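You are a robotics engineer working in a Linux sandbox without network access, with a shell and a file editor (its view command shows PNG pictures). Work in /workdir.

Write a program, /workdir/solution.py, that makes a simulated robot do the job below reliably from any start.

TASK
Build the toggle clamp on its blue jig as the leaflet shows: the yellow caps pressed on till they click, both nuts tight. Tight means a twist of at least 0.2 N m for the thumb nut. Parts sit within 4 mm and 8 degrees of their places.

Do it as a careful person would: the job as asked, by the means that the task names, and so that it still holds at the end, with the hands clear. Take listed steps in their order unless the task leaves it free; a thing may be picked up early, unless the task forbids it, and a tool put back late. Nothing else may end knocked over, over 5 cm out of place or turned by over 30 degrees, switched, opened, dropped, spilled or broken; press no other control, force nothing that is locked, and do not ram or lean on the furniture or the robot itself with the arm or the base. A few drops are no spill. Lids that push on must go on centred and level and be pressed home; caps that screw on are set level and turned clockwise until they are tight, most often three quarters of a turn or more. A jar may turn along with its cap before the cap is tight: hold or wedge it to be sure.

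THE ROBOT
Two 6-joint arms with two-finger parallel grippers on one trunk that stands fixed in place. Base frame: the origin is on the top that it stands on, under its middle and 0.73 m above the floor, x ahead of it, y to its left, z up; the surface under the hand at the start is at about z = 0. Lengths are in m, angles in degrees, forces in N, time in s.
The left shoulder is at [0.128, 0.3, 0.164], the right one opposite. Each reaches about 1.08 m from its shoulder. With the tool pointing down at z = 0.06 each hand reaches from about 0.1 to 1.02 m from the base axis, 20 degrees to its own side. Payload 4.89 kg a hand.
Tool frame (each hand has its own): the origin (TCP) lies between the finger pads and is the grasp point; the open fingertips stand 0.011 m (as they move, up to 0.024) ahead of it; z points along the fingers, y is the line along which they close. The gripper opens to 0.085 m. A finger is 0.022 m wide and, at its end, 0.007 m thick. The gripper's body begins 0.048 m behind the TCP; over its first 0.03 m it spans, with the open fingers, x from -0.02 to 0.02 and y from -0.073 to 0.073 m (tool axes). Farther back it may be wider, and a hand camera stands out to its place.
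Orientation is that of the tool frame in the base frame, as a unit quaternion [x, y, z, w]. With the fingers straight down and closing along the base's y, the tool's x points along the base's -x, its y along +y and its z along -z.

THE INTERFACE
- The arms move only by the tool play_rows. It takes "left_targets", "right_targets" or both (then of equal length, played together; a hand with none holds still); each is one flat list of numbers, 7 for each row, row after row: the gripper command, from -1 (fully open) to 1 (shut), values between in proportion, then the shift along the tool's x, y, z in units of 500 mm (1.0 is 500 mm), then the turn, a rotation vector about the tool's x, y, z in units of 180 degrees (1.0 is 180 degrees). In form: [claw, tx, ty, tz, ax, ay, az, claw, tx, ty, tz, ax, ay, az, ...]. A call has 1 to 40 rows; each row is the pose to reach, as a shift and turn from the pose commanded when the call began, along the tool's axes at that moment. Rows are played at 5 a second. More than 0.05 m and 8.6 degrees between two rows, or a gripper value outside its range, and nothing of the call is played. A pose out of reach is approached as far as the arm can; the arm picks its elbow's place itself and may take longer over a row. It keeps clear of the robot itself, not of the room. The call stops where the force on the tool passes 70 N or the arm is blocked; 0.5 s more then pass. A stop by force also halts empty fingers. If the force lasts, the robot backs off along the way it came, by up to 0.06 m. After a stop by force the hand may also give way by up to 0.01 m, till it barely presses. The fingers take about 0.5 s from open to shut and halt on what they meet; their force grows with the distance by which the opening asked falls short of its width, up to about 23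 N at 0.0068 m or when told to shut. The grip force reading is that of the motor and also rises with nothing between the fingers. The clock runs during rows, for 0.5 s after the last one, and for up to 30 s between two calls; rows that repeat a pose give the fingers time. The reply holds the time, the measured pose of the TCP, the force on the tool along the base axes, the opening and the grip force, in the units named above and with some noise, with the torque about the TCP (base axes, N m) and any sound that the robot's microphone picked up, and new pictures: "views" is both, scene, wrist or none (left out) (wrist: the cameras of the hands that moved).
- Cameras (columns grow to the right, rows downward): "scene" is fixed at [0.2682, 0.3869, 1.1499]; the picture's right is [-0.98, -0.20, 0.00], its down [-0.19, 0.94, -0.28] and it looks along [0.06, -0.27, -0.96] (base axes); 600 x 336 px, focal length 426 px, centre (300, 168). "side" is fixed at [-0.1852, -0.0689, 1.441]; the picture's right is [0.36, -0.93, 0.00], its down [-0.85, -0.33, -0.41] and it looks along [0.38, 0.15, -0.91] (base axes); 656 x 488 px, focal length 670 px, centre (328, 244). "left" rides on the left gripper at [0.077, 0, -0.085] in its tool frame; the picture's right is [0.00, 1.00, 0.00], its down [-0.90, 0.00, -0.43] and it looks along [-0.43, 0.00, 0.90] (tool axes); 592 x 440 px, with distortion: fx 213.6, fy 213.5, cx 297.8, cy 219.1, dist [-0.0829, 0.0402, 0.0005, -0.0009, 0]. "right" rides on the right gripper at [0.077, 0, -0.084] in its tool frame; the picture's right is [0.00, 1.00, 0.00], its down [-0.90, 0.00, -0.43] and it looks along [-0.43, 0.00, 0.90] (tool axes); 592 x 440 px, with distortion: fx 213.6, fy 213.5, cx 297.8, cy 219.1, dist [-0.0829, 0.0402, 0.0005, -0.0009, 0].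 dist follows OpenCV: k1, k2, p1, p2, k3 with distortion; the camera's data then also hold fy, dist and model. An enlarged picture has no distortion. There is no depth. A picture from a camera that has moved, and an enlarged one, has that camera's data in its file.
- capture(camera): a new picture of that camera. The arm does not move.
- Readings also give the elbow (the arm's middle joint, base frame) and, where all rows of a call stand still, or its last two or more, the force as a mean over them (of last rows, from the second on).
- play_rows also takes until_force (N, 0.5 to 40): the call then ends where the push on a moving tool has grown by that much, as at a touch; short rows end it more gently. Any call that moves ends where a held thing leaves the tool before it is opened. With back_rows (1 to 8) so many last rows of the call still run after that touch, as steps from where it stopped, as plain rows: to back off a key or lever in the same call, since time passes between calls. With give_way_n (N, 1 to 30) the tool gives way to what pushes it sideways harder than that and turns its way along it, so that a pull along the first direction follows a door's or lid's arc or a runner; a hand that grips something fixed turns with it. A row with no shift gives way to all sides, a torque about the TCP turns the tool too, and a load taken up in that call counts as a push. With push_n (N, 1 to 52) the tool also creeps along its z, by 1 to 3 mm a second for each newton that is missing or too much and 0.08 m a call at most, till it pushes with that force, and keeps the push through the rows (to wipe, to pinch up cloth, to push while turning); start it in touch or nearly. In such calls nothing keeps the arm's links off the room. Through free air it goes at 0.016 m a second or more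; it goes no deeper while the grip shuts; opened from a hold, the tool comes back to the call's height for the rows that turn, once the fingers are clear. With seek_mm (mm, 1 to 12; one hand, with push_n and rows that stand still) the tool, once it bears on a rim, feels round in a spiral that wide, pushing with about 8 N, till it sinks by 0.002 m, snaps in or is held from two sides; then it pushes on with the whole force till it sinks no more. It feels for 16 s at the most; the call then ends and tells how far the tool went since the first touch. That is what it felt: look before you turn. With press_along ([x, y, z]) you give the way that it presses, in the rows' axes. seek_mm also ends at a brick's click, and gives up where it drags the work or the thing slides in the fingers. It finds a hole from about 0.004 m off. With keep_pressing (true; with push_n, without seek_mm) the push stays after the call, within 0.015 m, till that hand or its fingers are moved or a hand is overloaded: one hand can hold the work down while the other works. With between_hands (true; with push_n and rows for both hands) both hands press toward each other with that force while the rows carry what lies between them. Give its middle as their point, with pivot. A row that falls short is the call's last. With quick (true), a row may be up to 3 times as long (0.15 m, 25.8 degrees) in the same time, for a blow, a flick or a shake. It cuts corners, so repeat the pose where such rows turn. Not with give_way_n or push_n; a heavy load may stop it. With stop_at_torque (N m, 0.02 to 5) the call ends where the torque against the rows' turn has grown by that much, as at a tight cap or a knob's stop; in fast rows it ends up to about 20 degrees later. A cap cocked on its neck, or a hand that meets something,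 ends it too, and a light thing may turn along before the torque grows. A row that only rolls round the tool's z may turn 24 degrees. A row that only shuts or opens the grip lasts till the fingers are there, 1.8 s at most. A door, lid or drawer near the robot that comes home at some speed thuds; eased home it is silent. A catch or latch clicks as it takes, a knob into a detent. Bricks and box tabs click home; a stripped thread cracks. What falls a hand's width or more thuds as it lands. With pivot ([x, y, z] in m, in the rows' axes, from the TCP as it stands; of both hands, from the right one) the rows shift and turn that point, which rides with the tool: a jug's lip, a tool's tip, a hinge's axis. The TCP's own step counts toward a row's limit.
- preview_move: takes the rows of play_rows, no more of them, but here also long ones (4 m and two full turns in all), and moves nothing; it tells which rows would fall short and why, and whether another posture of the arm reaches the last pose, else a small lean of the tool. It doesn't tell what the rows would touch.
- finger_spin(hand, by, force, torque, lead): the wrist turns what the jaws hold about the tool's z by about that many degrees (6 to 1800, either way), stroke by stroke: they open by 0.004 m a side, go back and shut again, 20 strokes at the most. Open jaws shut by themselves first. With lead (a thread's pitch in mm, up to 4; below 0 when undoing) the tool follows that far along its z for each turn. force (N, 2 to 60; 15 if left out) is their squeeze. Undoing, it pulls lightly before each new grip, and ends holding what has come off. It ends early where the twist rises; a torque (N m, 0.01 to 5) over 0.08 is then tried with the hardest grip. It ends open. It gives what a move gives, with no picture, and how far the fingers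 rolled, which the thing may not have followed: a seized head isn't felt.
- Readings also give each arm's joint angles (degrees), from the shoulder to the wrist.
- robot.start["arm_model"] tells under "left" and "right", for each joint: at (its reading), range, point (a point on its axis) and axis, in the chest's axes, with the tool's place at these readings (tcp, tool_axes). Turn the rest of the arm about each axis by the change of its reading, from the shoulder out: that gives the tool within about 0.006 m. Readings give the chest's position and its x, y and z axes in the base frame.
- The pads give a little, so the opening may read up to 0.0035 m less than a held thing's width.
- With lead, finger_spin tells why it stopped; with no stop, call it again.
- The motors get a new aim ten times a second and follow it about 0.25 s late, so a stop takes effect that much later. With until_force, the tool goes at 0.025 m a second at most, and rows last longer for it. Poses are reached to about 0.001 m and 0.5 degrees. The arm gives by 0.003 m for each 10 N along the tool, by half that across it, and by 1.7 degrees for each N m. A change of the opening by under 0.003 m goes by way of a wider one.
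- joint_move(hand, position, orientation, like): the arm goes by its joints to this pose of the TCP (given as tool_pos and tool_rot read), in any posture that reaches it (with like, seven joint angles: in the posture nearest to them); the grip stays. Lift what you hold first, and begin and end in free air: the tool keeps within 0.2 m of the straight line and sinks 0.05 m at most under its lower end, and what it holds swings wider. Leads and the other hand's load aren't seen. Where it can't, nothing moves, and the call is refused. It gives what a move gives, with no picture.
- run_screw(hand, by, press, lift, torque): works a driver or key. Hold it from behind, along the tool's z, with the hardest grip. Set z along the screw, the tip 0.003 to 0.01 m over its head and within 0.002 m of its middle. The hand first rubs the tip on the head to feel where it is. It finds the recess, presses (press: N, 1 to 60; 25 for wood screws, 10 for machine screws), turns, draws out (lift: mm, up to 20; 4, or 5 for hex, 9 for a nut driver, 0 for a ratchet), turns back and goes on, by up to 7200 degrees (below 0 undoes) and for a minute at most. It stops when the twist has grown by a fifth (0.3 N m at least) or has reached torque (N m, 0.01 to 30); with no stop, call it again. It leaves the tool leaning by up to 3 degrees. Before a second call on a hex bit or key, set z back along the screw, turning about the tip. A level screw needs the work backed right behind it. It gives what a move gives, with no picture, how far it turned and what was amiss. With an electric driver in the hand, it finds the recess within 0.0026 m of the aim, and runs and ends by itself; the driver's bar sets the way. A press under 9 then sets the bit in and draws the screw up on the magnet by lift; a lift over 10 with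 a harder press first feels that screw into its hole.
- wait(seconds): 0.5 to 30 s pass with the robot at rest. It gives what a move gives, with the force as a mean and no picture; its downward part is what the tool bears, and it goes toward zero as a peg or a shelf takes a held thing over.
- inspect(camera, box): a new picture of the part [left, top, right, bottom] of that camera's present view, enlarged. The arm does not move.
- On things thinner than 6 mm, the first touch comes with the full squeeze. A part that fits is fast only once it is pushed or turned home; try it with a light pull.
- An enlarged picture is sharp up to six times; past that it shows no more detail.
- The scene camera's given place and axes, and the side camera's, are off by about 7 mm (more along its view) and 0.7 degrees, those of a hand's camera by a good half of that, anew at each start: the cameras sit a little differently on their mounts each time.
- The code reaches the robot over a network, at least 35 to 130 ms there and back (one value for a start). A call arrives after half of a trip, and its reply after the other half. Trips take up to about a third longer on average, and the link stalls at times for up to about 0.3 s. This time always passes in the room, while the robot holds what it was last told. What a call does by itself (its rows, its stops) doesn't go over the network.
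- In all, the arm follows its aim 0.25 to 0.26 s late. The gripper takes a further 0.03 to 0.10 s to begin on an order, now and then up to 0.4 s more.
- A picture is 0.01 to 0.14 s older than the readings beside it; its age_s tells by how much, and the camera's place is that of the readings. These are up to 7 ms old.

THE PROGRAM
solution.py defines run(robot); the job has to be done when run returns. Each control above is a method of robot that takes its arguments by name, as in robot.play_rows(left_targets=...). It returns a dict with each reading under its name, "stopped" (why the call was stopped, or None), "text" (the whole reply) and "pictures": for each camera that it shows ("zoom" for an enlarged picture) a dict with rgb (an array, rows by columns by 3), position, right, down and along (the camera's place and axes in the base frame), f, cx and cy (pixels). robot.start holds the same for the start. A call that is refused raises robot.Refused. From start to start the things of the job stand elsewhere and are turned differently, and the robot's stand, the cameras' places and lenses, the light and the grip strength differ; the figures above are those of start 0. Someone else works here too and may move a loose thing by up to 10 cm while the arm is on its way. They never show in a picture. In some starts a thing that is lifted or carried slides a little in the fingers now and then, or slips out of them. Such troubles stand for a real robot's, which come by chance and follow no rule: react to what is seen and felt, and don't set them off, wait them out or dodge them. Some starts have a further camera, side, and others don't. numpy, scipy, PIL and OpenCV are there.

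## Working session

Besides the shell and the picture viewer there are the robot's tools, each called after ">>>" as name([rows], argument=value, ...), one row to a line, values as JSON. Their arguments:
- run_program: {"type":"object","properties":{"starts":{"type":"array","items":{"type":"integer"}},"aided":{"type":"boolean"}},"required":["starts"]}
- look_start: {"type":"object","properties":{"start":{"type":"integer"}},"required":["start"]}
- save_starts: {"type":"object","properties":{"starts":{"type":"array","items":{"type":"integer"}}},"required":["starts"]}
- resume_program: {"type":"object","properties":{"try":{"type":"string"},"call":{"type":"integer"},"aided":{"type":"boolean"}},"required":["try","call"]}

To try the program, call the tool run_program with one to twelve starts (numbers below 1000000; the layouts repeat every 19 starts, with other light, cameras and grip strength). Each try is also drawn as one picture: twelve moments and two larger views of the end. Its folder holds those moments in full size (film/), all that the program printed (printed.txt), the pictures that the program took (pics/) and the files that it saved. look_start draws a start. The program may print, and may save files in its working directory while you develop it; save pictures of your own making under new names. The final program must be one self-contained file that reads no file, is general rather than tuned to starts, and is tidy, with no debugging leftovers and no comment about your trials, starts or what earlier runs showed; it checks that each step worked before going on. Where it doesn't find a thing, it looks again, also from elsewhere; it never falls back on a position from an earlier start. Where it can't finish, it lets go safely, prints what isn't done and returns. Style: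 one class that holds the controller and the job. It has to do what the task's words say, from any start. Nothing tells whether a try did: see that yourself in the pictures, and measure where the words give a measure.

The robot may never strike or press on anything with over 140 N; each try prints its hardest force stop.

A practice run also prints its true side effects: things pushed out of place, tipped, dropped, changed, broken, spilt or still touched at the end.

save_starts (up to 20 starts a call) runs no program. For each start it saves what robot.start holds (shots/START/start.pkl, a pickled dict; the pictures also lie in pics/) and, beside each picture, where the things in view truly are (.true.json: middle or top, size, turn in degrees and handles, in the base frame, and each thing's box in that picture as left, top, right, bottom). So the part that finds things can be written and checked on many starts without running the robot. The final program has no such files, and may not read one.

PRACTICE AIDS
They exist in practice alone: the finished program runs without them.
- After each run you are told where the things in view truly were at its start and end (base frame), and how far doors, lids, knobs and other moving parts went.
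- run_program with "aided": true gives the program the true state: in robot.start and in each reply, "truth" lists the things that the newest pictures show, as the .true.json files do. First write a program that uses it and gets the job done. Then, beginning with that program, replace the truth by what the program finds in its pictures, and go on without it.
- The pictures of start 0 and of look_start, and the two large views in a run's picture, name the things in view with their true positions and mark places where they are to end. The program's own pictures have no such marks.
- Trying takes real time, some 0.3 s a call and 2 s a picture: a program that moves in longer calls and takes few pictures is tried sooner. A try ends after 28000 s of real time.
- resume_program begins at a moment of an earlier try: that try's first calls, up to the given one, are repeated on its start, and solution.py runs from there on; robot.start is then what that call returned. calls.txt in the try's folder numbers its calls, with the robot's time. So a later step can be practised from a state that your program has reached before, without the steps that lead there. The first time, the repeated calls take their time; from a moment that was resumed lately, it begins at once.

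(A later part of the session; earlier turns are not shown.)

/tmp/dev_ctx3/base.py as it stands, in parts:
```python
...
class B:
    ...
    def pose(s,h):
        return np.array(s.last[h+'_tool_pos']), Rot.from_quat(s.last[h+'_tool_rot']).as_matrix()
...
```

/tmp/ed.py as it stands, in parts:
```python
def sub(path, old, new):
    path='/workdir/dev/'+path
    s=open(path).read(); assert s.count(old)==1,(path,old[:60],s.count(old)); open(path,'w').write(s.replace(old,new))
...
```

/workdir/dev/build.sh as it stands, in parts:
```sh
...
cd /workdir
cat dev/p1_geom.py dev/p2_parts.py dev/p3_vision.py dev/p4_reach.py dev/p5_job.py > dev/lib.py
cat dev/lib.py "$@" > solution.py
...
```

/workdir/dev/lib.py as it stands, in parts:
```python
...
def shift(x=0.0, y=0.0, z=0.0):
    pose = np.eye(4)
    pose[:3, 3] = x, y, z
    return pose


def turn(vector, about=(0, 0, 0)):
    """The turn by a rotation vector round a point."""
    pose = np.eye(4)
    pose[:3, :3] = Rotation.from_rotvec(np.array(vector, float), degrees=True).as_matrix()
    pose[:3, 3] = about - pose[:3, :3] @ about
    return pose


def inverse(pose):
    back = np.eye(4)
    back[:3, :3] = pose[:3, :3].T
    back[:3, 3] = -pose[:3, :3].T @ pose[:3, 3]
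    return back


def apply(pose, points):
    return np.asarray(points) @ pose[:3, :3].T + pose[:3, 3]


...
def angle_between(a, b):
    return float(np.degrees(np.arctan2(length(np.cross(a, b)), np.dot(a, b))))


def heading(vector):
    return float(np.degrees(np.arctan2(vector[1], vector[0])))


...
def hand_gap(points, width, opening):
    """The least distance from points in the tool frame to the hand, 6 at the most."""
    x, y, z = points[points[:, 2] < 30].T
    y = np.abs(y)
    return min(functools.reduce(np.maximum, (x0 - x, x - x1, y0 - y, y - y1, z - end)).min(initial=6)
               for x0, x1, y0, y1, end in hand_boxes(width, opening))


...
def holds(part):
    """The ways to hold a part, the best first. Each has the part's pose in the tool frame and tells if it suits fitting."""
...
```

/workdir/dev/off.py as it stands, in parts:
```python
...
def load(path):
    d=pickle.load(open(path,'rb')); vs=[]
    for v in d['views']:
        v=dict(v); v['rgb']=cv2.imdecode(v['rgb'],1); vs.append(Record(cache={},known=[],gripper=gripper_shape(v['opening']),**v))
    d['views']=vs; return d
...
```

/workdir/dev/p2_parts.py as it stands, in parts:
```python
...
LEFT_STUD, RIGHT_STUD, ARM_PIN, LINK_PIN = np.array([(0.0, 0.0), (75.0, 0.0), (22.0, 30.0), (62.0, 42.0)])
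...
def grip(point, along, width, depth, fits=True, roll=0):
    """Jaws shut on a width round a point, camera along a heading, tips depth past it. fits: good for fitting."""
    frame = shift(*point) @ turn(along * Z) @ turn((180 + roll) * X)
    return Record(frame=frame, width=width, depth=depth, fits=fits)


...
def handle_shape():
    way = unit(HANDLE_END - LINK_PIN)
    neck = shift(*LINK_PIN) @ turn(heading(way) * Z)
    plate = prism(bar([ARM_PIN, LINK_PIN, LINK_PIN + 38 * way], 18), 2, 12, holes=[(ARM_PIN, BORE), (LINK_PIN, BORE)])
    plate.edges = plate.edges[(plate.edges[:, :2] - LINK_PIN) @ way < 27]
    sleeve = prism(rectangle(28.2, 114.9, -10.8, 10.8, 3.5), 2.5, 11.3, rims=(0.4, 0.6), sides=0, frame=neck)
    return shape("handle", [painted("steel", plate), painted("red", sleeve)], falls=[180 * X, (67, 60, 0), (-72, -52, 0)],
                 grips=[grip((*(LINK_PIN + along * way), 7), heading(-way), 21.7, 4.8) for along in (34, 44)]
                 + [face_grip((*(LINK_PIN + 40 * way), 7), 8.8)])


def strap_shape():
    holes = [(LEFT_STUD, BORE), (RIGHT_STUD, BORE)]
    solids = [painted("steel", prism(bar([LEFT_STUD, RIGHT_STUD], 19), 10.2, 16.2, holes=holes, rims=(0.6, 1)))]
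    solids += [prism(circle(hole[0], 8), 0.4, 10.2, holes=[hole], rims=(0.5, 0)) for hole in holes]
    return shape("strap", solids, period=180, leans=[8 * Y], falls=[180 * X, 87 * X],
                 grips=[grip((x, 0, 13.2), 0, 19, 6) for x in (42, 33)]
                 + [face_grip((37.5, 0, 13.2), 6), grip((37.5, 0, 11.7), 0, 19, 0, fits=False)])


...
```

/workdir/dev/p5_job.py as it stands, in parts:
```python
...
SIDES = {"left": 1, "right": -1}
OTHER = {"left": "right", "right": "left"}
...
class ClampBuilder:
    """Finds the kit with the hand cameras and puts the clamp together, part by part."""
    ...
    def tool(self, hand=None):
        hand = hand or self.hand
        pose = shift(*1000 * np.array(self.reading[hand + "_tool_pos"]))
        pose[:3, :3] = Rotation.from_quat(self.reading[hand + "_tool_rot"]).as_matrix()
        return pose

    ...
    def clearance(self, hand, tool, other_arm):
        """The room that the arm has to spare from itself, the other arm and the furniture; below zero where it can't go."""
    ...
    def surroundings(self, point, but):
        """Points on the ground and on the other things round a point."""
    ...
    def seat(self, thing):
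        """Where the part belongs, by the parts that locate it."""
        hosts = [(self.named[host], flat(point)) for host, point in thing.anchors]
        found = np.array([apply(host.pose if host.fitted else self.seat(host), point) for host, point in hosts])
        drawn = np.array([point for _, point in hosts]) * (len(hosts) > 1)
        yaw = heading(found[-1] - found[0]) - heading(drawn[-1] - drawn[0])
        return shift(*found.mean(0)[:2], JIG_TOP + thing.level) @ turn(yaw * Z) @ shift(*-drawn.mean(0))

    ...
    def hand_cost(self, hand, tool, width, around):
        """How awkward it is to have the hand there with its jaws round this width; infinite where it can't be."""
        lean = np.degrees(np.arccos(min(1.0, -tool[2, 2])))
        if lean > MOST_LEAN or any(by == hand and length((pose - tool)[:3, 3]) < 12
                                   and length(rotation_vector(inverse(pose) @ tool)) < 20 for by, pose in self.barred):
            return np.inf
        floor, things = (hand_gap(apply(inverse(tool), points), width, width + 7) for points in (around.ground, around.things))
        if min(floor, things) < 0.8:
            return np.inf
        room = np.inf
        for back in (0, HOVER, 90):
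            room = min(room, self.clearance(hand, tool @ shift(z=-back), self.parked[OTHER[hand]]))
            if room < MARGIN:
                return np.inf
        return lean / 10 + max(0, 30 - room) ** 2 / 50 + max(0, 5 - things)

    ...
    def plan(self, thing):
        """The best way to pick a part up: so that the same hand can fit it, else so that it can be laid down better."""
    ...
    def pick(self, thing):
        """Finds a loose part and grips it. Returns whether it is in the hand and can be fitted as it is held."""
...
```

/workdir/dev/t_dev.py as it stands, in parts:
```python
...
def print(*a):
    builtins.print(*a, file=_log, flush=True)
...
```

```bash
cd /workdir; sed -n 560,820p dev/p5_job.py; cat dev/t_dev.py dev/t_full.py
```

```text
            if min(score, self.credit(thing, pose, views[-1:])) < 0.38:
                break
            thing.pose, steady = pose, True
        self.mirages.append((part, apply(thing.pose, part.centre)))
        thing.strayed = True
        return False

    def grasp(self, thing, plan):
        above, near = plan.pick @ shift(z=-HOVER), plan.pick @ shift(z=-18)
        around = self.surroundings(plan.pick[:3, 3], thing)
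        points = apply(inverse(plan.pick), np.vstack([around.ground, around.things]))
        spare = next((spare for spare in (18, 14, 10) if hand_gap(points, plan.width, plan.width + spare) > 0.8), 7)
        self.jaws[self.hand] = min(OPEN, plan.width + spare)
        self.glide(above)
        self.play(straight(above, near, 10) + straight(near, plan.pick, 2), until_force=4)
        if length((self.aim[self.hand] - plan.pick)[:3, 3]) < 2.5:
            self.set_jaws(0)
            if self.holding(plan.width):
                held = inverse(self.tool()) @ thing.pose
                held[1, 3] = (inverse(plan.pick) @ thing.pose)[1, 3]
                self.load = Record(thing=thing, width=plan.width, held=held, origin=thing.pose, place=plan.place)
                thing.pose = None
                return True
        self.release(plan.width + spare)
        return False

    def release(self, opening):
        """Opens the jaws a little and draws the hand away."""
        self.load = None
        self.set_jaws(min(OPEN, opening))
        self.glide(shift(z=45) @ self.aim[self.hand])
        self.jaws[self.hand] = OPEN
        self.glide(shift(z=15) @ self.aim[self.hand])

    def put_down(self):
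        """Lays the held part on a free spot of the board, as upright as the hold allows."""
        load, thing = self.load, self.load.thing
        self.travel(placed_at(self.aim[self.hand], (*self.aim[self.hand][:2, 3], self.safe_height(self.aim[self.hand]))))
        if self.load:
            self.check_load()
        lying = set_upright(thing.part, load)[0]
        for spot in self.free_spots(thing.part):
            tools = [shift(*spot) @ turn(yaw * Z) @ lying @ inverse(load.held) for yaw in range(0, 360, 30)]
            tool, cost = self.best_tool(self.hand, tools, load.width, self.surroundings(spot, thing))
            if self.load and cost < np.inf and self.travel(shift(z=20) @ tool):
                self.glide(tool, 1.5, until_force=3)
                thing.pose = shift(*spot) @ turn(heading((tool @ load.held)[:3, 0]) * Z) @ shift(*-thing.part.centre * (1, 1, 0))
                self.release(load.width + 12)
            if self.load is None:
                return
        raise RuntimeError(f"there is no place to put the {thing.name} down")

    def make_room(self, thing):
        """Checks the loose parts next to one that can't be gripped, and lays those that are really there elsewhere."""
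        points = apply(thing.pose, thing.part.points[::10])
        for other in self.things:
            if other is not thing and not other.fitted and other.pose is not None \
                    and cdist(points[:, :2], apply(other.pose, other.part.points[::10])[:, :2]).min() < 30:
                if self.examine(other):
                    self.pick(other)
                else:
                    other.pose = None
                if self.load:
                    self.put_down()

    def check_load(self):
        """Measures how the part lies in the hand. Returns whether it was seen there."""
        load, part, others = self.load, self.load.thing.part, self.bodies()
        view = self.look(apply(self.tool() @ load.held, part.centre), part.radius + 8)

        def fitted(slip):
            pose = view.tool @ slip @ load.held
            for reaches in ((3, 2, 1.5), (1, 0.7, 0.5)):
                pose = refine(part, pose, [view], reaches, (1, 1, 1, 2, 2, 2), others)
            return pose, likeness(part, pose, view, others)
        pose, score = fitted(np.eye(4))
        if score < 0.6:
            slips = [shift(x, 0, z) @ turn(pitch * Y, (0, 0, 18))
                     for x, z, pitch in itertools.product((0, -5, 5), (0, 5), (0, -10, 10, -22, 22))]
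            slid, slid_score = max(map(fitted, slips), key=lambda fit: fit[1])
            if slid_score > score + 0.08:
                pose, score = slid, slid_score
        if score > 0.3:
            load.held = inverse(view.tool) @ pose
        return score > 0.3

    # ------------------------------------------------------------ fitting

    def fit(self, thing):
        """Carries the held part to its seat and makes it fast there. Returns whether that was done."""
        part, seat, load = thing.part, self.seat(thing), self.load
        around, up, goal = self.surroundings(apply(seat, part.centre), thing), shift(z=thing.rise + 7), load.place
        for _ in range(2):
            if not (self.travel(up @ goal) and self.check_load()):
                return False
            goal = min((variant @ inverse(load.held) for variant in alike(part, seat)),
                       key=lambda tool: length(rotation_vector(inverse(goal) @ tool)))
            if not self.fits_as_held(goal, around) or self.glide(up @ goal):
                return False
            self.snapped = False
            if self.insert(thing, goal) and (part.name != "cap" or self.press_home()):
                return self.screw_on(thing) if part.name == "nut" else self.let_go(thing)
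            if not self.load or self.glide(shift(z=(up @ goal - self.aim[self.hand])[2, 3]) @ self.aim[self.hand], 5):
                return False
        return False

    def fits_as_held(self, goal, around):
        """Whether the hand has room at the goal, however the part has shifted in it. A nut must lie on the tool's axis."""
        load = self.load
        if load.thing.part.name == "nut" and (length(apply(load.held, load.thing.part.centre)[:2]) > 1.6
                                              or angle_between(load.held[:3, 2], -Z) > 5):
            return False
        return (angle_between(goal[:3, 2], -Z) < 45
                and hand_gap(apply(inverse(goal), np.vstack([around.ground, around.things])), load.width, load.width + 4) > -1)

    def insert(self, thing, goal):
        """Lowers the held part over its pins, feeling for them if it meets a rim. Returns whether it got all the way."""
        allowed = {"nut": THREAD_LENGTH + 1, "cap": 3.5}.get(thing.part.name, 1.8)
        heights = np.r_[np.arange(thing.rise + 3, thing.rise - 6, -1), np.arange(thing.rise - 6, 3, -2.5), np.arange(3, -2.1, -1)]
        for feeling in (False, True):
            if feeling:
                self.play([self.aim[self.hand]] * 3, push_n=10, seek_mm=3, press_along=(-self.aim[self.hand][2, :3]).tolist())
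                self.aim[self.hand] = self.tool()
                goal = placed_at(goal, (*self.tool()[:2, 3], goal[2, 3]))
            below = heights[heights < self.aim[self.hand][2, 3] - goal[2, 3]]
            if self.load:
                self.play([shift(z=z) @ goal for z in np.unique(below)[::-1]], until_force=8)
            if not self.load or self.tool()[2, 3] - goal[2, 3] < allowed:
                break
        return bool(self.load) and self.tool()[2, 3] - goal[2, 3] < allowed

    def press_home(self):
        """Presses the held cap down, a little harder each time, till it clicks."""
        for force in (12, 16, 21):
            if self.load and not self.snapped:
                self.glide(shift(z=-2 - force / 2.5) @ self.aim[self.hand], 0.7, until_force=force)
        return self.snapped

    def spin(self, degrees):
        """Turns the nut between the fingers, clockwise from above. Returns whether that ended early."""
        reply = self.call("finger_spin", hand=self.hand, by=degrees, lead=np.copysign(THREAD_PITCH, degrees), torque=NUT_TORQUE)
        self.aim[self.hand], self.jaws[self.hand] = self.tool(), self.width()
        return bool(reply["stopped"])

    def twist(self):
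        return self.reading[self.hand + "_ft_torque"][2]

    def wring(self):
        """Turns the nut on slowly with the hardest grip, and lets go. Returns whether it bore the twist of a tight nut."""
        opening, start, before = self.jaws[self.hand], self.aim[self.hand], self.twist()
        self.set_jaws(0)
        stopped = self.play([start @ turn(angle * Z) for angle in range(2, 41, 2)], stop_at_torque=NUT_TORQUE)
        loaded = self.twist()
        self.set_jaws(opening)
        self.glide(start)
        return "torque" in str(stopped) or abs(loaded - (before + self.twist()) / 2) > LEAST_TORQUE

    def screw_on(self, thing):
        """Runs the nut down its stud till it is tight on the strap. A nut that won't go down is taken off again."""
        part, seat, load, height = thing.part, self.seat(thing), self.load, THREAD_LENGTH
        self.load = None
        for degrees in [360] + [900] * 8:
            stiff = self.spin(degrees)
            expected = max(0, height - THREAD_PITCH * self.reading["fingers rolled"] / 360)
            view = self.look(apply(seat, part.centre), 30)
            fits = [refine(part, shift(z=z) @ seat, [view], (2, 1.5, 1, 0.7, 0.5), (0.4, 0.4, 5, 0.5, 0.5, 1))
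                    for z in (expected, (expected + height) / 2, height)]
            thing.pose = max(fits, key=lambda pose: likeness(part, pose, view))
            height = thing.pose[2, 3] - seat[2, 3]
            if likeness(part, thing.pose, view) < 0.4 or height > expected + 3 or stiff and height > 2:
                return self.take_off(load)
            grip = (*thing.pose[:2, 3], thing.pose[2, 3] + 6.5 + tip_reach(load.width))
            self.glide(hand_down(grip, heading(-self.aim[self.hand][:3, 0])))
            if height < 2 and (stiff or expected == 0) and self.wring():
                break
        else:
            if height > 2:
                return self.take_off(load)
            self.slack.append(thing.name)
        self.release(load.width + 10)
        thing.fitted = True
        return True

    def take_off(self, load):
        """Unscrews a nut that went on badly, and holds it again."""
        for _ in range(5):
            self.spin(-900)
            if self.holding(load.width):
                self.load, self.jaws[self.hand], load.thing.pose = load, 0, None
                return False
        self.release(load.width + 10)
        raise RuntimeError(f"the {load.thing.name} could be neither tightened nor taken off")

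    def let_go(self, thing):
        """Leaves the part in its seat. Returns whether it is seen to sit there, at once or from another side."""
        part, seat = thing.part, self.seat(thing)
        self.release(self.width() + 8)
        middle, others = apply(seat, part.centre), self.bodies(thing)
        views = [self.look(middle, part.radius + 8)]
        for aside in (90, -180, None):
            thing.pose = refine(part, seat, views, (3, 2, 1.5, 1, 0.7, 0.5), (3, 3, 3, 3, 3, 3), others)
            seated = length(apply(thing.pose, part.centre) - middle) < 2.5 and apart(part, thing.pose, seat) < 2.5 + part.radius / 30
            if seated and np.mean([likeness(part, thing.pose, view, others) for view in views]) > 0.4:
                thing.pose = refine(part, seat, views, (1.5, 1, 0.7, 0.5), (1, 1, 0.01, 0.01, 0.01, 1), others)
                thing.fitted = True
                break
            if aside:
                view = self.look_from(middle, part.radius + 15, 150 + part.radius, heading(-self.aim[self.hand][:3, 0]) + aside, -12)
                views += [view] if view else []
        return thing.fitted

    # ------------------------------------------------------------ the whole job

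    def prepare(self):
        self.jig.pose, views = self.find_jig(), []
        for hand in (self.hand, OTHER[self.hand]):
            self.use(hand)
            far_views = self.survey()
            self.calibrate(far_views)
            views += far_views
        self.take_stock(views)

    def build(self, thing):
        for _ in range(8):
            if self.pick(thing) and self.fit(thing):
                return
            if self.load:
                self.put_down()
            elif not thing.strayed and self.plan(thing) is None:
                self.make_room(thing)
        raise RuntimeError(f"the {thing.name} could not be fitted")

    def clear_hands(self):
        if self.load:
            self.put_down()
        self.use(OTHER[self.hand])

    def run(self):
        try:
            self.prepare()
            for thing in self.things:
                self.build(thing)
        except (RuntimeError, self.robot.Refused) as trouble:
            print(f"Stopped: {trouble}.")
        try:
            self.clear_hands()
        except (RuntimeError, self.robot.Refused) as trouble:
            print(f"The hands are not clear: {trouble}.")
        missing = [thing.name for thing in self.things if not thing.fitted] + [f"tightening the {name}" for name in self.slack]
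        print("Not done: " + ", ".join(missing) + "." if missing else "The clamp is built: both caps clicked, both nuts are tight.")


import pickle, time, builtins, os
np.set_printoptions(suppress=True, precision=2, linewidth=200)
_log = open('log.txt', 'w')
def print(*a):
    builtins.print(*a, file=_log, flush=True)
def pstr(part, pose):
    return 'None' if pose is None else f"{apply(pose, part.centre).round(1)} y{heading(pose[:3, 0]):.1f} t{angle_between(pose[:3, 2], Z):.1f}"
class Dev(ClampBuilder):
    def __init__(self, robot):
        super().__init__(robot); self.log = []; self.n = 0; self.states = {}; self.trace = False
    def look(self, point, radius):
        import sys
        v = super().look(point, radius); v.opening = round(self.width()); v.hand = self.hand
        f = sys._getframe(1); f = f.f_back if f.f_code.co_name == 'look_from' else f
        v.tag = f.f_code.co_name; v.call = self.n; v.index = len(self.log); v.fits = []
        v.state = {t.name: t.pose for t in self.named.values()}; v.held = self.load and (self.load.thing.name, self.load.held)
        for old in self.log[-40:-12]: old.cache.clear()
        self.log.append(v); return v
    def call(self, control, **k):
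        r = super().call(control, **k); self.n += 1; m = re.search(r'\(row.*?degrees', r.get('text', '')); self.why = control[:4] + (m[0] if m else '')
        if m and control == 'play_rows': print(f'   [{self.n}] SHORT', m[0])
        if 'seek_mm' in k: print(f'   [{self.n}] SEEK', r['text'][-300:].split('head pan')[-1].replace('\n', ' | '))
        if r.get('stopped') and "row's line" not in r['stopped'] and 'torque asked' not in r['stopped']: print(f'   [{self.n}] STOP', control, r['stopped'][:110])
        if self.trace: print('      ', r.get('stopped'), r.get(self.hand + '_ft_torque'), r.get(self.hand + '_contact_force'), round(heading(-self.tool()[:3, 0]), 1), self.width())
        for line in r.get('text', '').split('\n'):
            if 'sound' in line or 'heard' in line: print(f'   [{self.n}] SOUND', line)
        return r
    def travel(self, goal, onward=()):
        n = self.n; had = self.load; ok = super().travel(goal, onward)
        if not ok and self.n > n and self.load is had: print(f'   [{self.n}] travel failed', self.hand, goal[:3, 3], round(heading(-goal[:3, 0])), self.tool()[:3, 3], self.why)
        return ok
    def best_fit(self, thing, poses, views):
        p, s = super().best_fit(thing, poses, views); views[-1].fits.append((thing.name, p))
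        print(f'   [{self.n}] fit v{views[-1].index} {views[-1].tag}', thing.name, len(poses), pstr(thing.part, p), f'{s:.2f}', np.array([likeness(thing.part, p, v, self.clamp()) for v in views]), p[2, :3])
        return p, s
    def take_stock(self, views):
        super().take_stock(views)
        print('stock', '; '.join(f'{t.name} {pstr(t.part, t.pose)}' for t in self.things if not t.fitted))
    def grasp(self, thing, plan):
        ok = super().grasp(thing, plan)
        print(f'   [{self.n}] grasp', thing.name, self.hand, f'fits {plan.fits} cost {plan.cost:.1f} yaw {heading(-plan.pick[:3, 0]):.0f} lean {angle_between(plan.pick[:3, 2], -Z):.0f} w {self.width():.1f}', ok)
        return ok
    def check_load(self):
        h = self.load.held; ok = super().check_load(); v = self.log[-1]; part = self.load.thing.part
        v.fits.append((self.load.thing.name, v.tool @ self.load.held))
        print(f'   [{self.n}] load v{v.index}', ok, f'{likeness(part, v.tool @ self.load.held, v, self.bodies()):.2f}', apply(self.load.held, part.centre) - apply(h, part.centre), rotation_vector(self.load.held @ inverse(h)), f'w {self.width():.1f}')
        return ok
    def let_go(self, thing):
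        seat = self.seat(thing); n = len(self.log); ok = super().let_go(thing); part = thing.part
        p = refine(part, seat, self.log[n:], (3, 2, 1.5, 1, 0.7, 0.5), (3, 3, 3, 3, 3, 3), self.bodies(thing))
        for v in self.log[n:]: v.fits.append((thing.name, p))
        print(f'   [{self.n}] verified v{n}+{len(self.log) - n - 1}', thing.name, ok, f'apart {apart(part, p, seat):.1f}', np.array([likeness(part, p, v, self.bodies(thing)) for v in self.log[n:]]), (thing.pose - seat)[:3, 3]); return ok
    def insert(self, thing, goal):
        n = self.n; ok = super().insert(thing, goal)
        print(f'   [{self.n}] insert', thing.name, ok, 'calls', self.n - n, (self.tool() - goal)[:3, 3], self.reading[self.hand + '_contact_force']); return ok
    def spin(self, degrees):
        ok = super().spin(degrees)
        print(f'   [{self.n}] spin', degrees, ok, self.reading.get('fingers rolled'), self.tool()[:3, 3], f'w {self.width():.1f}'); return ok
    def wring(self):
        self.trace = True; ok = super().wring(); self.trace = False; print(f'   [{self.n}] wring', ok); return ok
    def screw_on(self, thing):
        seat = self.seat(thing); ok = super().screw_on(thing)
        print(f'   [{self.n}] screwed', thing.name, ok, thing.pose is not None and (thing.pose - seat)[:3, 3]); return ok
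    def lose_load(self):
        t = self.load.thing; super().lose_load(); print(f'   [{self.n}] LOST', t.name, self.tool()[:3, 3], pstr(t.part, t.pose))
    def put_down(self):
        t = self.load.thing; super().put_down(); print(f'   [{self.n}] PUT DOWN', t.name, pstr(t.part, t.pose))
    def fits_as_held(self, goal, around):
        ok = super().fits_as_held(goal, around)
        if not ok: print('   NOT AS HELD', apply(self.load.held, self.load.thing.part.centre), angle_between(goal[:3, 2], -Z))
        return ok
    def plan(self, thing):
        p = super().plan(thing)
        if p is None: print('   NO PLAN', thing.name, pstr(thing.part, thing.pose))
        return p
    def snapshot(self):
        self.states[self.n] = dict(aim=dict(self.aim), jaws=dict(self.jaws), mount=dict(self.mount), hand=self.hand, things={t.name: (t.pose, t.fitted) for t in self.named.values()})
    def restore(self, st):
        self.aim, self.jaws, self.mount, self.hand = st['aim'], st['jaws'], st['mount'], st['hand']
        for n, (p, f) in st['things'].items(): self.named[n].pose, self.named[n].fitted = p, f
    def build(self, thing):
        self.snapshot(); print(f'[{self.n}] t={self.reading["clock"]} real={time.time() - T0:.0f} == {thing.name}'); super().build(thing)
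    def dump(self):
        keys = 'f centre nominal camera tool opening hand tag call index fits state held'.split()
        pickle.dump(dict(views=[dict(rgb=cv2.imencode('.png', v.rgb)[1], **{k: getattr(v, k) for k in keys}) for v in self.log], jig=self.jig.pose, states=self.states,
            start={'arm_model': self.robot.start['arm_model'], 'chest position': self.robot.start['chest position'], 'pictures': {h: {k: self.robot.start['pictures'][h][k] for k in ('f', 'cx', 'cy')} for h in SIDES}}), open('views.pkl', 'wb'))
T0 = time.time()
def run(robot):
    b = Dev(robot)
    try: b.run()
    except Exception:
        import traceback; print(traceback.format_exc()); raise
    finally: b.snapshot(); print('end', b.n, b.reading['clock'], round(time.time() - T0), 'cpu', round(time.process_time())); b.dump()
```

```bash
cd /workdir; cat dev/ed.py; cat dev/o_mc.py; python3 -m pyflakes --version 2>&1 | head -1; awk '{ if (length($0) > 130) print FILENAME": "FNR": "length($0) }' dev/p*.py
```

```text
def sub(path, old, new):
    path='/workdir/dev/'+path
    s=open(path).read(); assert s.count(old)==1,(path,old[:60],s.count(old)); open(path,'w').write(s.replace(old,new))
def between(path, start, end, new):
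    path='/workdir/dev/'+path
    s=open(path).read(); a=s.index(start); b=s.index(end,a+1) if end else len(s); open(path,'w').write(s[:a]+new+s[b:])
from off import *
cv2.setNumThreads(1); rng=np.random.default_rng(int(sys.argv[1]))
for s in list(range(19))*2:
    poses,jig=pickle.load(open(f'../tmp/stock{s}.pkl','rb')); b=ClampBuilder(Record(start=pickle.load(open(f'../shots/{s}/start.pkl','rb')))); b.jig.pose=jig
    for t in b.things: t.pose=poses[t.name]
    for t in b.things:
        keep=t.pose; part=t.part; c=apply(keep,part.centre)
        for _ in range(50):
            a=rng.uniform(0,2*np.pi); p=shift(*(c[:2]+rng.uniform(60,100)*np.array([np.cos(a),np.sin(a)])))@turn((heading(keep[:3,0])+rng.uniform(-15,15))*Z)@shift(*-part.centre)
            pts=apply(p,part.points[::5]); g=b.ground(pts); x,y,_=apply(inverse(jig),pts).T
            if g.max()!=g.min() or g.max()==JIG_TOP or ((x<LEAFLET_END+10)&(y>LEAFLET_FOOT-10)).any() or y.max()>BACK_WALL-20 or x.min()<SIDE_WALL+20 or pts[:,0].min()<90: continue
            if min(cdist(pts[:,:2],[b.arm[h].base[:2]]).min() for h in SIDES)<85: continue
            if min(cdist(pts[:,:2],apply(o.pose,o.part.points[::5])[:,:2]).min() for o in b.things if o is not t)<10: continue
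            break
        else: continue
        t.pose=shift(z=g.max()-pts[:,2].min())@p
        for o in b.things:
            if o is t: break
            if not hasattr(o,'home'): o.home=o.pose; o.pose=b.seat(o); o.fitted=True
        t0=time.time(); pl=b.plan(t); cc=apply(t.pose,part.centre)
        print(s,t.name,cc.round(),apply(inverse(jig),cc)[:2].round(),'NONE' if pl is None else f'{pl.hand} fits={pl.fits} {pl.cost:.0f}',f'{time.time()-t0:.0f}s',flush=True)
        t.pose=keep
python3.13: No module named pyflakes
dev/p4_reach.py: 88: 133
dev/p5_job.py: 249: 132
dev/p5_job.py: 391: 134
dev/p5_job.py: 411: 136
dev/p5_job.py: 761: 133
dev/p5_job.py: 767: 133
dev/p5_job.py: 809: 132
```

```bash
cd /workdir/dev; mkdir -p ../tmp/bak7; cp p*.py ../tmp/bak7/; python3 - <<'E'
from ed import *
sub('p5_job.py', "lean = np.degrees(np.arccos(min(1.0, -tool[2, 2])))", "lean = np.degrees(np.arccos(np.clip(-tool[2, 2], -1, 1)))")
E
./build.sh dev/t_dev.py dev/t_full.py; ls ../tmp | grep -i mc; cd /workdir/dev; (OMP_NUM_THREADS=1 timeout 550 python3 o_mc.py 1 > ../tmp/mc1.txt 2>&1 &) ; OMP_NUM_THREADS=1 timeout 550 python3 o_mc.py 2 > ../tmp/mc2.txt 2>&1; wc -l ../tmp/mc1.txt ../tmp/mc2.txt; grep -h NONE ../tmp/mc1.txt ../tmp/mc2.txt; grep -hc "fits=False" ../tmp/mc1.txt ../tmp/mc2.txt
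```

```text
mc.txt
  302 ../tmp/mc1.txt
  340 ../tmp/mc2.txt
  642 total
10 handle [565.  28.   5.] [ 21. 302.] NONE 2s
16 left nut [ 126. -336.    7.] [ 336. -188.] NONE 5s
18 strap [ 203. -461.    8.] [ 461. -110.] NONE 2s
10 handle [571.  25.   5.] [ 25. 308.] NONE 1s
11 strap [ 167. -332.    8.] [ 332. -146.] NONE 4s
10 handle [567.  46.   5.] [  3. 304.] NONE 1s
12 right cap [ 129. -342.    6.] [ 293. -183.] NONE 2s
15 right nut [ 161. -383.    7.] [ 383. -152.] NONE 3s
23
28
```

```bash
cd /workdir/dev; cat > o_h.py <<'E'
from off import *
s=10
poses,jig=pickle.load(open(f'../tmp/stock{s}.pkl','rb')); b=ClampBuilder(Record(start=pickle.load(open(f'../shots/{s}/start.pkl','rb')))); b.jig.pose=jig
for t in b.things: t.pose=poses[t.name]
for t in b.things: print(t.name, apply(inverse(jig),apply(t.pose,t.part.centre)).round(), round(heading(t.pose[:3,0])-heading(jig[:3,0])))
t=b.named['handle']; part=t.part
for o in b.things[:3]: o.pose=b.seat(o); o.fitted=True
for dy in (-15,0,15):
    p=shift(565,28,0)@turn((heading(t.pose[:3,0])+dy)*Z)@shift(*-part.centre); pts=apply(p,part.points); p=shift(z=-pts[:,2].min())@p
    q=apply(inverse(jig),pts); print(dy,q.min(0).round(),q.max(0).round())
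    keep=t.pose; t.pose=p; pl=b.plan(t); print(pl and (pl.hand,pl.fits,pl.cost))
    here=b.surroundings(apply(p,part.centre),t)
    for way in holds(part)[:6]:
        for h in SIDES:
            tool=p@inverse(way.held)
            print(h,round(way.cost,1),[round(hand_gap(apply(inverse(tool), points), way.width, way.width + 7),1) for points in (here.ground, here.things)],[round(b.clearance(h,tool@shift(z=-k),b.parked[OTHER[h]])) for k in (0,55,90)])
    t.pose=keep
E
OMP_NUM_THREADS=1 python3 o_h.py
```

```text
foot [-215.  -60.    7.] 210
arm [-212.  150.    2.] 207
link [  73. -111.   -1.] 154
handle [  3. 236. -12.] 43
left cap [256. 123.  -9.] 90
right cap [419. -13. -16.] 90
strap [357. 129.  -7.] 254
left nut [198. 136.  -8.] 89
right nut [377. -41.  -9.] 90
-15 [-22. 227. -30.] [ 67. 375. -20.]
None
left 0.0 [np.float64(0.2), np.float64(6.0)] [-2, -2, -2]
right 0.0 [np.float64(0.2), np.float64(6.0)] [-2, -2, -2]
left 1.0 [np.float64(0.2), np.float64(6.0)] [2, 2, 2]
right 1.0 [np.float64(0.2), np.float64(6.0)] [2, 2, 2]
left 1.5 [np.float64(0.2), np.float64(6.0)] [-100, -100, -100]
right 1.5 [np.float64(0.2), np.float64(6.0)] [-2, -2, -2]
left 2.5 [np.float64(0.2), np.float64(6.0)] [-100, -100, -100]
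right 2.5 [np.float64(0.2), np.float64(6.0)] [2, 2, 2]
left 2.7 [np.float64(2.2), np.float64(6.0)] [-2, -2, -2]
right 2.7 [np.float64(2.2), np.float64(6.0)] [-2, -2, -2]
left 2.8 [np.float64(0.2), np.float64(6.0)] [-4, -4, -1]
right 2.8 [np.float64(0.2), np.float64(6.0)] [-4, -4, -1]
0 [ -3. 220. -30.] [ 49. 380. -20.]
None
left 0.0 [np.float64(0.2), np.float64(6.0)] [-3, -3, 3]
right 0.0 [np.float64(0.2), np.float64(6.0)] [-3, -3, 3]
left 1.0 [np.float64(0.2), np.float64(6.0)] [-2, -2, -2]
right 1.0 [np.float64(0.2), np.float64(6.0)] [-2, -2, -2]
left 1.5 [np.float64(0.2), np.float64(6.0)] [-3, -3, 3]
right 1.5 [np.float64(0.2), np.float64(6.0)] [-3, -3, 3]
left 2.5 [np.float64(0.2), np.float64(6.0)] [-2, -2, -2]
right 2.5 [np.float64(0.2), np.float64(6.0)] [-2, -2, -2]
left 2.7 [np.float64(2.2), np.float64(6.0)] [-3, -3, 4]
right 2.7 [np.float64(2.2), np.float64(6.0)] [-3, -3, 4]
left 2.8 [np.float64(0.2), np.float64(6.0)] [-4, -4, 9]
right 2.8 [np.float64(0.2), np.float64(6.0)] [-4, -4, 9]
15 [  8. 218. -30.] [ 46. 382. -20.]
None
left 0.0 [np.float64(0.2), np.float64(6.0)] [-2, -2, 12]
right 0.0 [np.float64(0.2), np.float64(6.0)] [-2, -2, 12]
left 1.0 [np.float64(0.2), np.float64(6.0)] [-4, -4, 4]
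right 1.0 [np.float64(0.2), np.float64(6.0)] [-4, -4, 4]
left 1.5 [np.float64(0.2), np.float64(6.0)] [-2, -2, 12]
right 1.5 [np.float64(0.2), np.float64(6.0)] [-2, -2, 12]
left 2.5 [np.float64(0.2), np.float64(6.0)] [-4, -4, 4]
right 2.5 [np.float64(0.2), np.float64(6.0)] [-4, -4, 4]
left 2.7 [np.float64(2.2), np.float64(6.0)] [-2, -2, 13]
right 2.7 [np.float64(2.2), np.float64(6.0)] [-2, -2, 13]
left 2.8 [np.float64(0.2), np.float64(6.0)] [-1, 1, 18]
right 2.8 [np.float64(0.2), np.float64(6.0)] [-1, 1, 18]
```

```bash
cd /workdir/dev; python3 - <<'E'
from ed import *
sub('p2_parts.py', """                 grips=[grip((*(LINK_PIN + along * way), 7), heading(-way), 21.7, 4.8) for along in (34, 44)]
""", """                 grips=[grip((*(LINK_PIN + along * way), 7), heading(-way), 21.7, 4.8, fits=along < 50)
                        for along in (34, 44, 70, 95)]
""")
sub('p2_parts.py', """grips=[grip((x, 0, 13.2), 0, 19, 6) for x in (42, 33)]""", """grips=[grip((x, 0, 13.2), 0, 19, 6, fits=x < 50) for x in (42, 33, 70)]""")
E
./build.sh dev/t_dev.py dev/t_full.py; cd /workdir/dev; (OMP_NUM_THREADS=1 timeout 570 python3 o_mc.py 1 > ../tmp/mc1.txt 2>&1 &) ; OMP_NUM_THREADS=1 timeout 570 python3 o_mc.py 2 > ../tmp/mc2.txt 2>&1; wc -l ../tmp/mc1.txt ../tmp/mc2.txt; grep -h NONE ../tmp/mc1.txt ../tmp/mc2.txt; grep -h "fits=False" ../tmp/mc1.txt ../tmp/mc2.txt | awk '{print $2,$3}' | sed 's/\[.*//' | sort | uniq -c
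```

```text
  327 ../tmp/mc1.txt
  340 ../tmp/mc2.txt
  667 total
10 handle [567.  46.   5.] [  3. 304.] NONE 1s
12 right cap [ 129. -342.    6.] [ 293. -183.] NONE 2s
15 right nut [ 161. -383.    7.] [ 383. -152.] NONE 5s
      2 arm 
      4 foot 
      1 left cap
      2 left nut
      9 link 
      8 right nut
      4 strap grep: ../tmp/mc1.txt: binary file matches
grep: ../tmp/mc1.txt: binary file matches
```

```bash
cd /workdir/dev; sleep 20; grep -ah NONE ../tmp/mc1.txt; grep -ah "handle" ../tmp/mc1.txt ../tmp/mc2.txt | grep -a "^10 "; pgrep -fa o_mc
```

```text
16 left nut [ 126. -336.    7.] [ 336. -188.] NONE 4s
10 handle [571.  25.   5.] [ 25. 308.] NONE 2s
10 handle [565.  28.   5.] [ 21. 302.] right fits=False 33 2s
10 handle [571.  25.   5.] [ 25. 308.] NONE 2s
10 handle [567.  20.   5.] [ 30. 304.] right fits=True 19 1s
10 handle [567.  46.   5.] [  3. 304.] NONE 1s
25757 timeout 570 python3 o_mc.py 1
```

```bash
cd /workdir/dev; python3 - <<'E'
from ed import *
sub('p2_parts.py', """                 grips=[grip((*(LINK_PIN + along * way), 7), heading(-way), 21.7, 4.8, fits=along < 50)
                        for along in (34, 44, 70, 95)]
""", """                 grips=[grip((*(LINK_PIN + along * way), 7), heading(-way), 21.7, 4.8, fits=along < 50) for along in (34, 44, 80)]
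                 + [grip((*(ARM_PIN + LINK_PIN) / 2, 7), heading(ARM_PIN - LINK_PIN), 18, 4.8, fits=False)]
""")
E
./build.sh dev/t_dev.py dev/t_full.py; cat > o_h.py <<'E'
from off import *
s=10
poses,jig=pickle.load(open(f'../tmp/stock{s}.pkl','rb')); b=ClampBuilder(Record(start=pickle.load(open(f'../shots/{s}/start.pkl','rb')))); b.jig.pose=jig
for t in b.things: t.pose=poses[t.name]
t=b.named['handle']; part=t.part
for o in b.things[:3]: o.pose=b.seat(o); o.fitted=True
for (x,y) in ((565,28),(571,25),(567,46),(590,40),(590,0)):
  for dy in (-15,0,15):
    p=shift(x,y,0)@turn((heading(t.pose[:3,0])+dy)*Z)@shift(*-part.centre); pts=apply(p,part.points); p=shift(z=-pts[:,2].min())@p
    keep=t.pose; t.pose=p; pl=b.plan(t); print(x,y,dy,pl and (pl.hand,pl.fits,round(pl.cost),pl.width,round(angle_between(pl.pick[:3,2],-Z))))
    t.pose=keep
E
OMP_NUM_THREADS=1 python3 o_h.py
```

```text
565 28 -15 ('right', False, 24, 21.7, 0)
565 28 0 ('right', False, 37, 18, 45)
565 28 15 ('right', False, 30, 18, 30)
571 25 -15 ('right', True, 18, 21.7, 0)
571 25 0 ('right', False, 41, 18, 45)
571 25 15 ('right', False, 33, 18, 30)
567 46 -15 None
567 46 0 ('right', False, 38, 18, 45)
567 46 15 ('right', False, 31, 18, 30)
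590 40 -15 None
590 40 0 None
590 40 15 ('right', False, 46, 18, 45)
590 0 -15 ('right', True, 4, 21.7, 0)
590 0 0 ('right', True, 4, 21.7, 0)
590 0 15 ('right', True, 4, 21.7, 0)
```

>>> run_program(starts=[62,63,65,68,69,70])

```text
start 62: the program ran to its end; ended at 708 s after 270 calls; force stops 0; side effects: none; picture: runs/024_start62/film.png
truly, at the start (base frame, m): clamp foot middle [0.169, 0.188, 0.028], turned 173.0 degrees; clamp arm middle [0.258, 0.415, 0.025], turned 30.0 degrees; short link middle [0.533, 0.11, 0.025], turned 154.0 degrees; clamp handle middle [0.5, -0.263, 0.017], turned -80.0 degrees; cover strap middle [0.299, -0.299, 0.014], turned -57.0 degrees; pivot cap middle [0.147, -0.167, 0.006], turned 24.0 degrees; pivot cap middle [0.137, 0.104, 0.006], turned 22.0 degrees; thumb nut middle [0.514, -0.036, 0.017], turned 128.0 degrees; thumb nut middle [0.408, -0.306, 0.017], turned 87.0 degrees; toggle clamp leaflet middle [0.651, 0.394, 0.133], turned -91.0 degrees; toggle clamp kit board middle [0.373, 0.07, 0.006], turned -90.0 degrees; clamp jig middle [0.35, 0.07, 0.025], turned -90.0 degrees
truly, at the end (base frame, m): clamp foot middle [0.299, 0.062, 0.047], turned -91.0 degrees; clamp arm middle [0.349, 0.137, 0.045], turned -89.0 degrees; short link middle [0.334, 0.031, 0.045], turned -90.0 degrees; clamp handle middle [0.388, 0.016, 0.047], turned -90.0 degrees; cover strap middle [0.313, 0.062, 0.05], turned 90.0 degrees; pivot cap middle [0.344, 0.078, 0.059], turned 35.0 degrees; pivot cap middle [0.355, 0.038, 0.059], turned -15.0 degrees; thumb nut middle [0.314, 0.1, 0.066], turned 130.0 degrees; thumb nut middle [0.313, 0.025, 0.066], turned 137.0 degrees

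start 63: the program ran to its end; ended at 932 s after 368 calls; force stops 0; side effects: none; picture: runs/024_start63/film.png
truly, at the start (base frame, m): clamp foot middle [0.179, 0.306, 0.028], turned 114.0 degrees; clamp arm middle [0.387, 0.391, 0.025], turned 97.0 degrees; short link middle [0.168, 0.047, 0.015], turned -86.0 degrees; clamp handle middle [0.481, -0.211, 0.017], turned -42.0 degrees; cover strap middle [0.186, -0.143, 0.008], turned 82.0 degrees; pivot cap middle [0.333, -0.294, 0.016], turned -6.0 degrees; pivot cap middle [0.083, -0.152, 0.006], turned -111.0 degrees; thumb nut middle [0.308, -0.229, 0.017], turned 104.0 degrees; thumb nut middle [0.283, -0.29, 0.017], turned -138.0 degrees; clamp jig middle [0.351, 0.07, 0.025], turned -90.0 degrees; toggle clamp kit board middle [0.373, 0.07, 0.006], turned -90.0 degrees; toggle clamp leaflet middle [0.645, 0.41, 0.133], turned -90.0 degrees
truly, at the end (base frame, m): clamp foot middle [0.298, 0.063, 0.047], turned -90.0 degrees; clamp arm middle [0.349, 0.137, 0.045], turned -90.0 degrees; short link middle [0.334, 0.031, 0.045], turned -90.0 degrees; clamp handle middle [0.388, 0.017, 0.047], turned -88.0 degrees; cover strap middle [0.312, 0.062, 0.05], turned -90.0 degrees; pivot cap middle [0.355, 0.038, 0.059], turned 24.0 degrees; pivot cap middle [0.343, 0.078, 0.059], turned -124.0 degrees; thumb nut middle [0.313, 0.1, 0.066], turned 112.0 degrees; thumb nut middle [0.313, 0.025, 0.066], turned -104.0 degrees

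start 65: the program ran to its end; ended at 971 s after 334 calls; force stops 0; side effects: none; picture: runs/024_start65/film.png
truly, at the start (base frame, m): clamp foot middle [0.176, 0.338, 0.022], turned 87.0 degrees; clamp arm middle [0.416, 0.397, 0.025], turned 6.0 degrees; short link middle [0.281, 0.318, 0.025], turned 75.0 degrees; clamp handle middle [0.554, -0.086, 0.013], turned -87.0 degrees; cover strap middle [0.561, 0.102, 0.013], turned 54.0 degrees; pivot cap middle [0.167, -0.1, 0.006], turned 61.0 degrees; pivot cap middle [0.223, -0.162, 0.016], turned -73.0 degrees; thumb nut middle [0.292, -0.16, 0.017], turned -43.0 degrees; thumb nut middle [0.445, -0.296, 0.017], turned 2.0 degrees; toggle clamp leaflet middle [0.652, 0.443, 0.133], turned -90.0 degrees; clamp jig middle [0.35, 0.07, 0.025], turned -90.0 degrees; toggle clamp kit board middle [0.373, 0.07, 0.006], turned -90.0 degrees
truly, at the end (base frame, m): clamp foot middle [0.298, 0.064, 0.047], turned -91.0 degrees; clamp arm middle [0.35, 0.138, 0.045], turned -90.0 degrees; short link middle [0.333, 0.032, 0.045], turned -90.0 degrees; clamp handle middle [0.386, 0.016, 0.047], turned -91.0 degrees; cover strap middle [0.313, 0.063, 0.05], turned 89.0 degrees; pivot cap middle [0.354, 0.039, 0.059], turned 46.0 degrees; pivot cap middle [0.343, 0.079, 0.059], turned -33.0 degrees; thumb nut middle [0.314, 0.101, 0.066], turned -73.0 degrees; thumb nut middle [0.312, 0.026, 0.066], turned -124.0 degrees

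start 68: the program ran to its end; ended at 930 s after 343 calls; force stops 0; side effects: none; picture: runs/024_start68/film.png
truly, at the start (base frame, m): clamp foot middle [0.184, 0.316, 0.029], turned 7.0 degrees; clamp arm middle [0.428, 0.338, 0.025], turned 53.0 degrees; short link middle [0.183, 0.124, 0.009], turned 88.0 degrees; clamp handle middle [0.455, -0.258, 0.018], turned 15.0 degrees; cover strap middle [0.257, -0.339, 0.018], turned -40.0 degrees; pivot cap middle [0.532, -0.06, 0.016], turned 126.0 degrees; pivot cap middle [0.181, -0.007, 0.006], turned 165.0 degrees; thumb nut middle [0.496, -0.117, 0.017], turned -70.0 degrees; thumb nut middle [0.205, -0.223, 0.012], turned -144.0 degrees; toggle clamp leaflet middle [0.647, 0.259, 0.133], turned -90.0 degrees; clamp jig middle [0.351, -0.03, 0.025], turned -90.0 degrees; toggle clamp kit board middle [0.373, -0.03, 0.006], turned -90.0 degrees
truly, at the end (base frame, m): clamp foot middle [0.299, -0.037, 0.047], turned -91.0 degrees; clamp arm middle [0.349, 0.037, 0.045], turned -89.0 degrees; short link middle [0.334, -0.068, 0.045], turned -90.0 degrees; clamp handle middle [0.387, -0.084, 0.047], turned -90.0 degrees; cover strap middle [0.313, -0.038, 0.05], turned 90.0 degrees; pivot cap middle [0.343, -0.022, 0.059], turned 112.0 degrees; pivot cap middle [0.355, -0.062, 0.059], turned 144.0 degrees; thumb nut middle [0.313, 0.0, 0.066], turned -93.0 degrees; thumb nut middle [0.313, -0.075, 0.066], turned 175.0 degrees

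start 69: the program ran to its end; ended at 931 s after 351 calls; force stops 0; side effects: none; picture: runs/024_start69/film.png
truly, at the start (base frame, m): clamp foot middle [0.286, 0.189, 0.032], turned -51.0 degrees; clamp arm middle [0.417, 0.209, 0.025], turned -87.0 degrees; short link middle [0.18, 0.177, 0.015], turned 51.0 degrees; clamp handle middle [0.519, -0.428, 0.017], turned 41.0 degrees; cover strap middle [0.319, -0.406, 0.018], turned -59.0 degrees; pivot cap middle [0.155, -0.135, 0.006], turned 28.0 degrees; pivot cap middle [0.195, -0.37, 0.008], turned 91.0 degrees; thumb nut middle [0.372, -0.282, 0.017], turned -60.0 degrees; thumb nut middle [0.199, -0.311, 0.007], turned 175.0 degrees; clamp jig middle [0.351, -0.08, 0.025], turned -90.0 degrees; toggle clamp kit board middle [0.373, -0.08, 0.006], turned -90.0 degrees
truly, at the end (base frame, m): clamp foot middle [0.299, -0.088, 0.047], turned -90.0 degrees; clamp arm middle [0.35, -0.013, 0.045], turned -90.0 degrees; short link middle [0.334, -0.119, 0.045], turned -90.0 degrees; clamp handle middle [0.388, -0.134, 0.047], turned -90.0 degrees; cover strap middle [0.313, -0.088, 0.05], turned 90.0 degrees; pivot cap middle [0.343, -0.072, 0.059], turned 18.0 degrees; pivot cap middle [0.355, -0.112, 0.059], turned 124.0 degrees; thumb nut middle [0.313, -0.05, 0.066], turned -94.0 degrees; thumb nut middle [0.313, -0.125, 0.066], turned 161.0 degrees

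start 70: the program ran to its end; ended at 772 s after 294 calls; force stops 0; side effects: none; picture: runs/024_start70/film.png
truly, at the start (base frame, m): clamp foot middle [0.236, 0.469, 0.029], turned 2.0 degrees; clamp arm middle [0.43, 0.341, 0.025], turned -171.0 degrees; short link middle [0.182, 0.323, 0.015], turned 113.0 degrees; clamp handle middle [0.57, -0.181, 0.007], turned -143.0 degrees; cover strap middle [0.515, 0.079, 0.014], turned 29.0 degrees; pivot cap middle [0.273, -0.251, 0.016], turned 86.0 degrees; pivot cap middle [0.334, -0.285, 0.016], turned -104.0 degrees; thumb nut middle [0.199, -0.067, 0.007], turned 29.0 degrees; thumb nut middle [0.48, -0.045, 0.017], turned -150.0 degrees; toggle clamp leaflet middle [0.645, 0.41, 0.133], turned -90.0 degrees; toggle clamp kit board middle [0.373, 0.07, 0.006], turned -90.0 degrees; clamp jig middle [0.35, 0.07, 0.025], turned -90.0 degrees
truly, at the end (base frame, m): clamp foot middle [0.298, 0.062, 0.047], turned -90.0 degrees; clamp arm middle [0.349, 0.137, 0.045], turned -90.0 degrees; short link middle [0.334, 0.031, 0.045], turned -90.0 degrees; clamp handle middle [0.387, 0.016, 0.047], turned -90.0 degrees; cover strap middle [0.313, 0.062, 0.05], turned 90.0 degrees; pivot cap middle [0.355, 0.038, 0.059], turned 131.0 degrees; pivot cap middle [0.343, 0.078, 0.059], turned -70.0 degrees; thumb nut middle [0.313, 0.025, 0.066], turned 30.0 degrees; thumb nut middle [0.313, 0.1, 0.066], turned 156.0 degrees
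```

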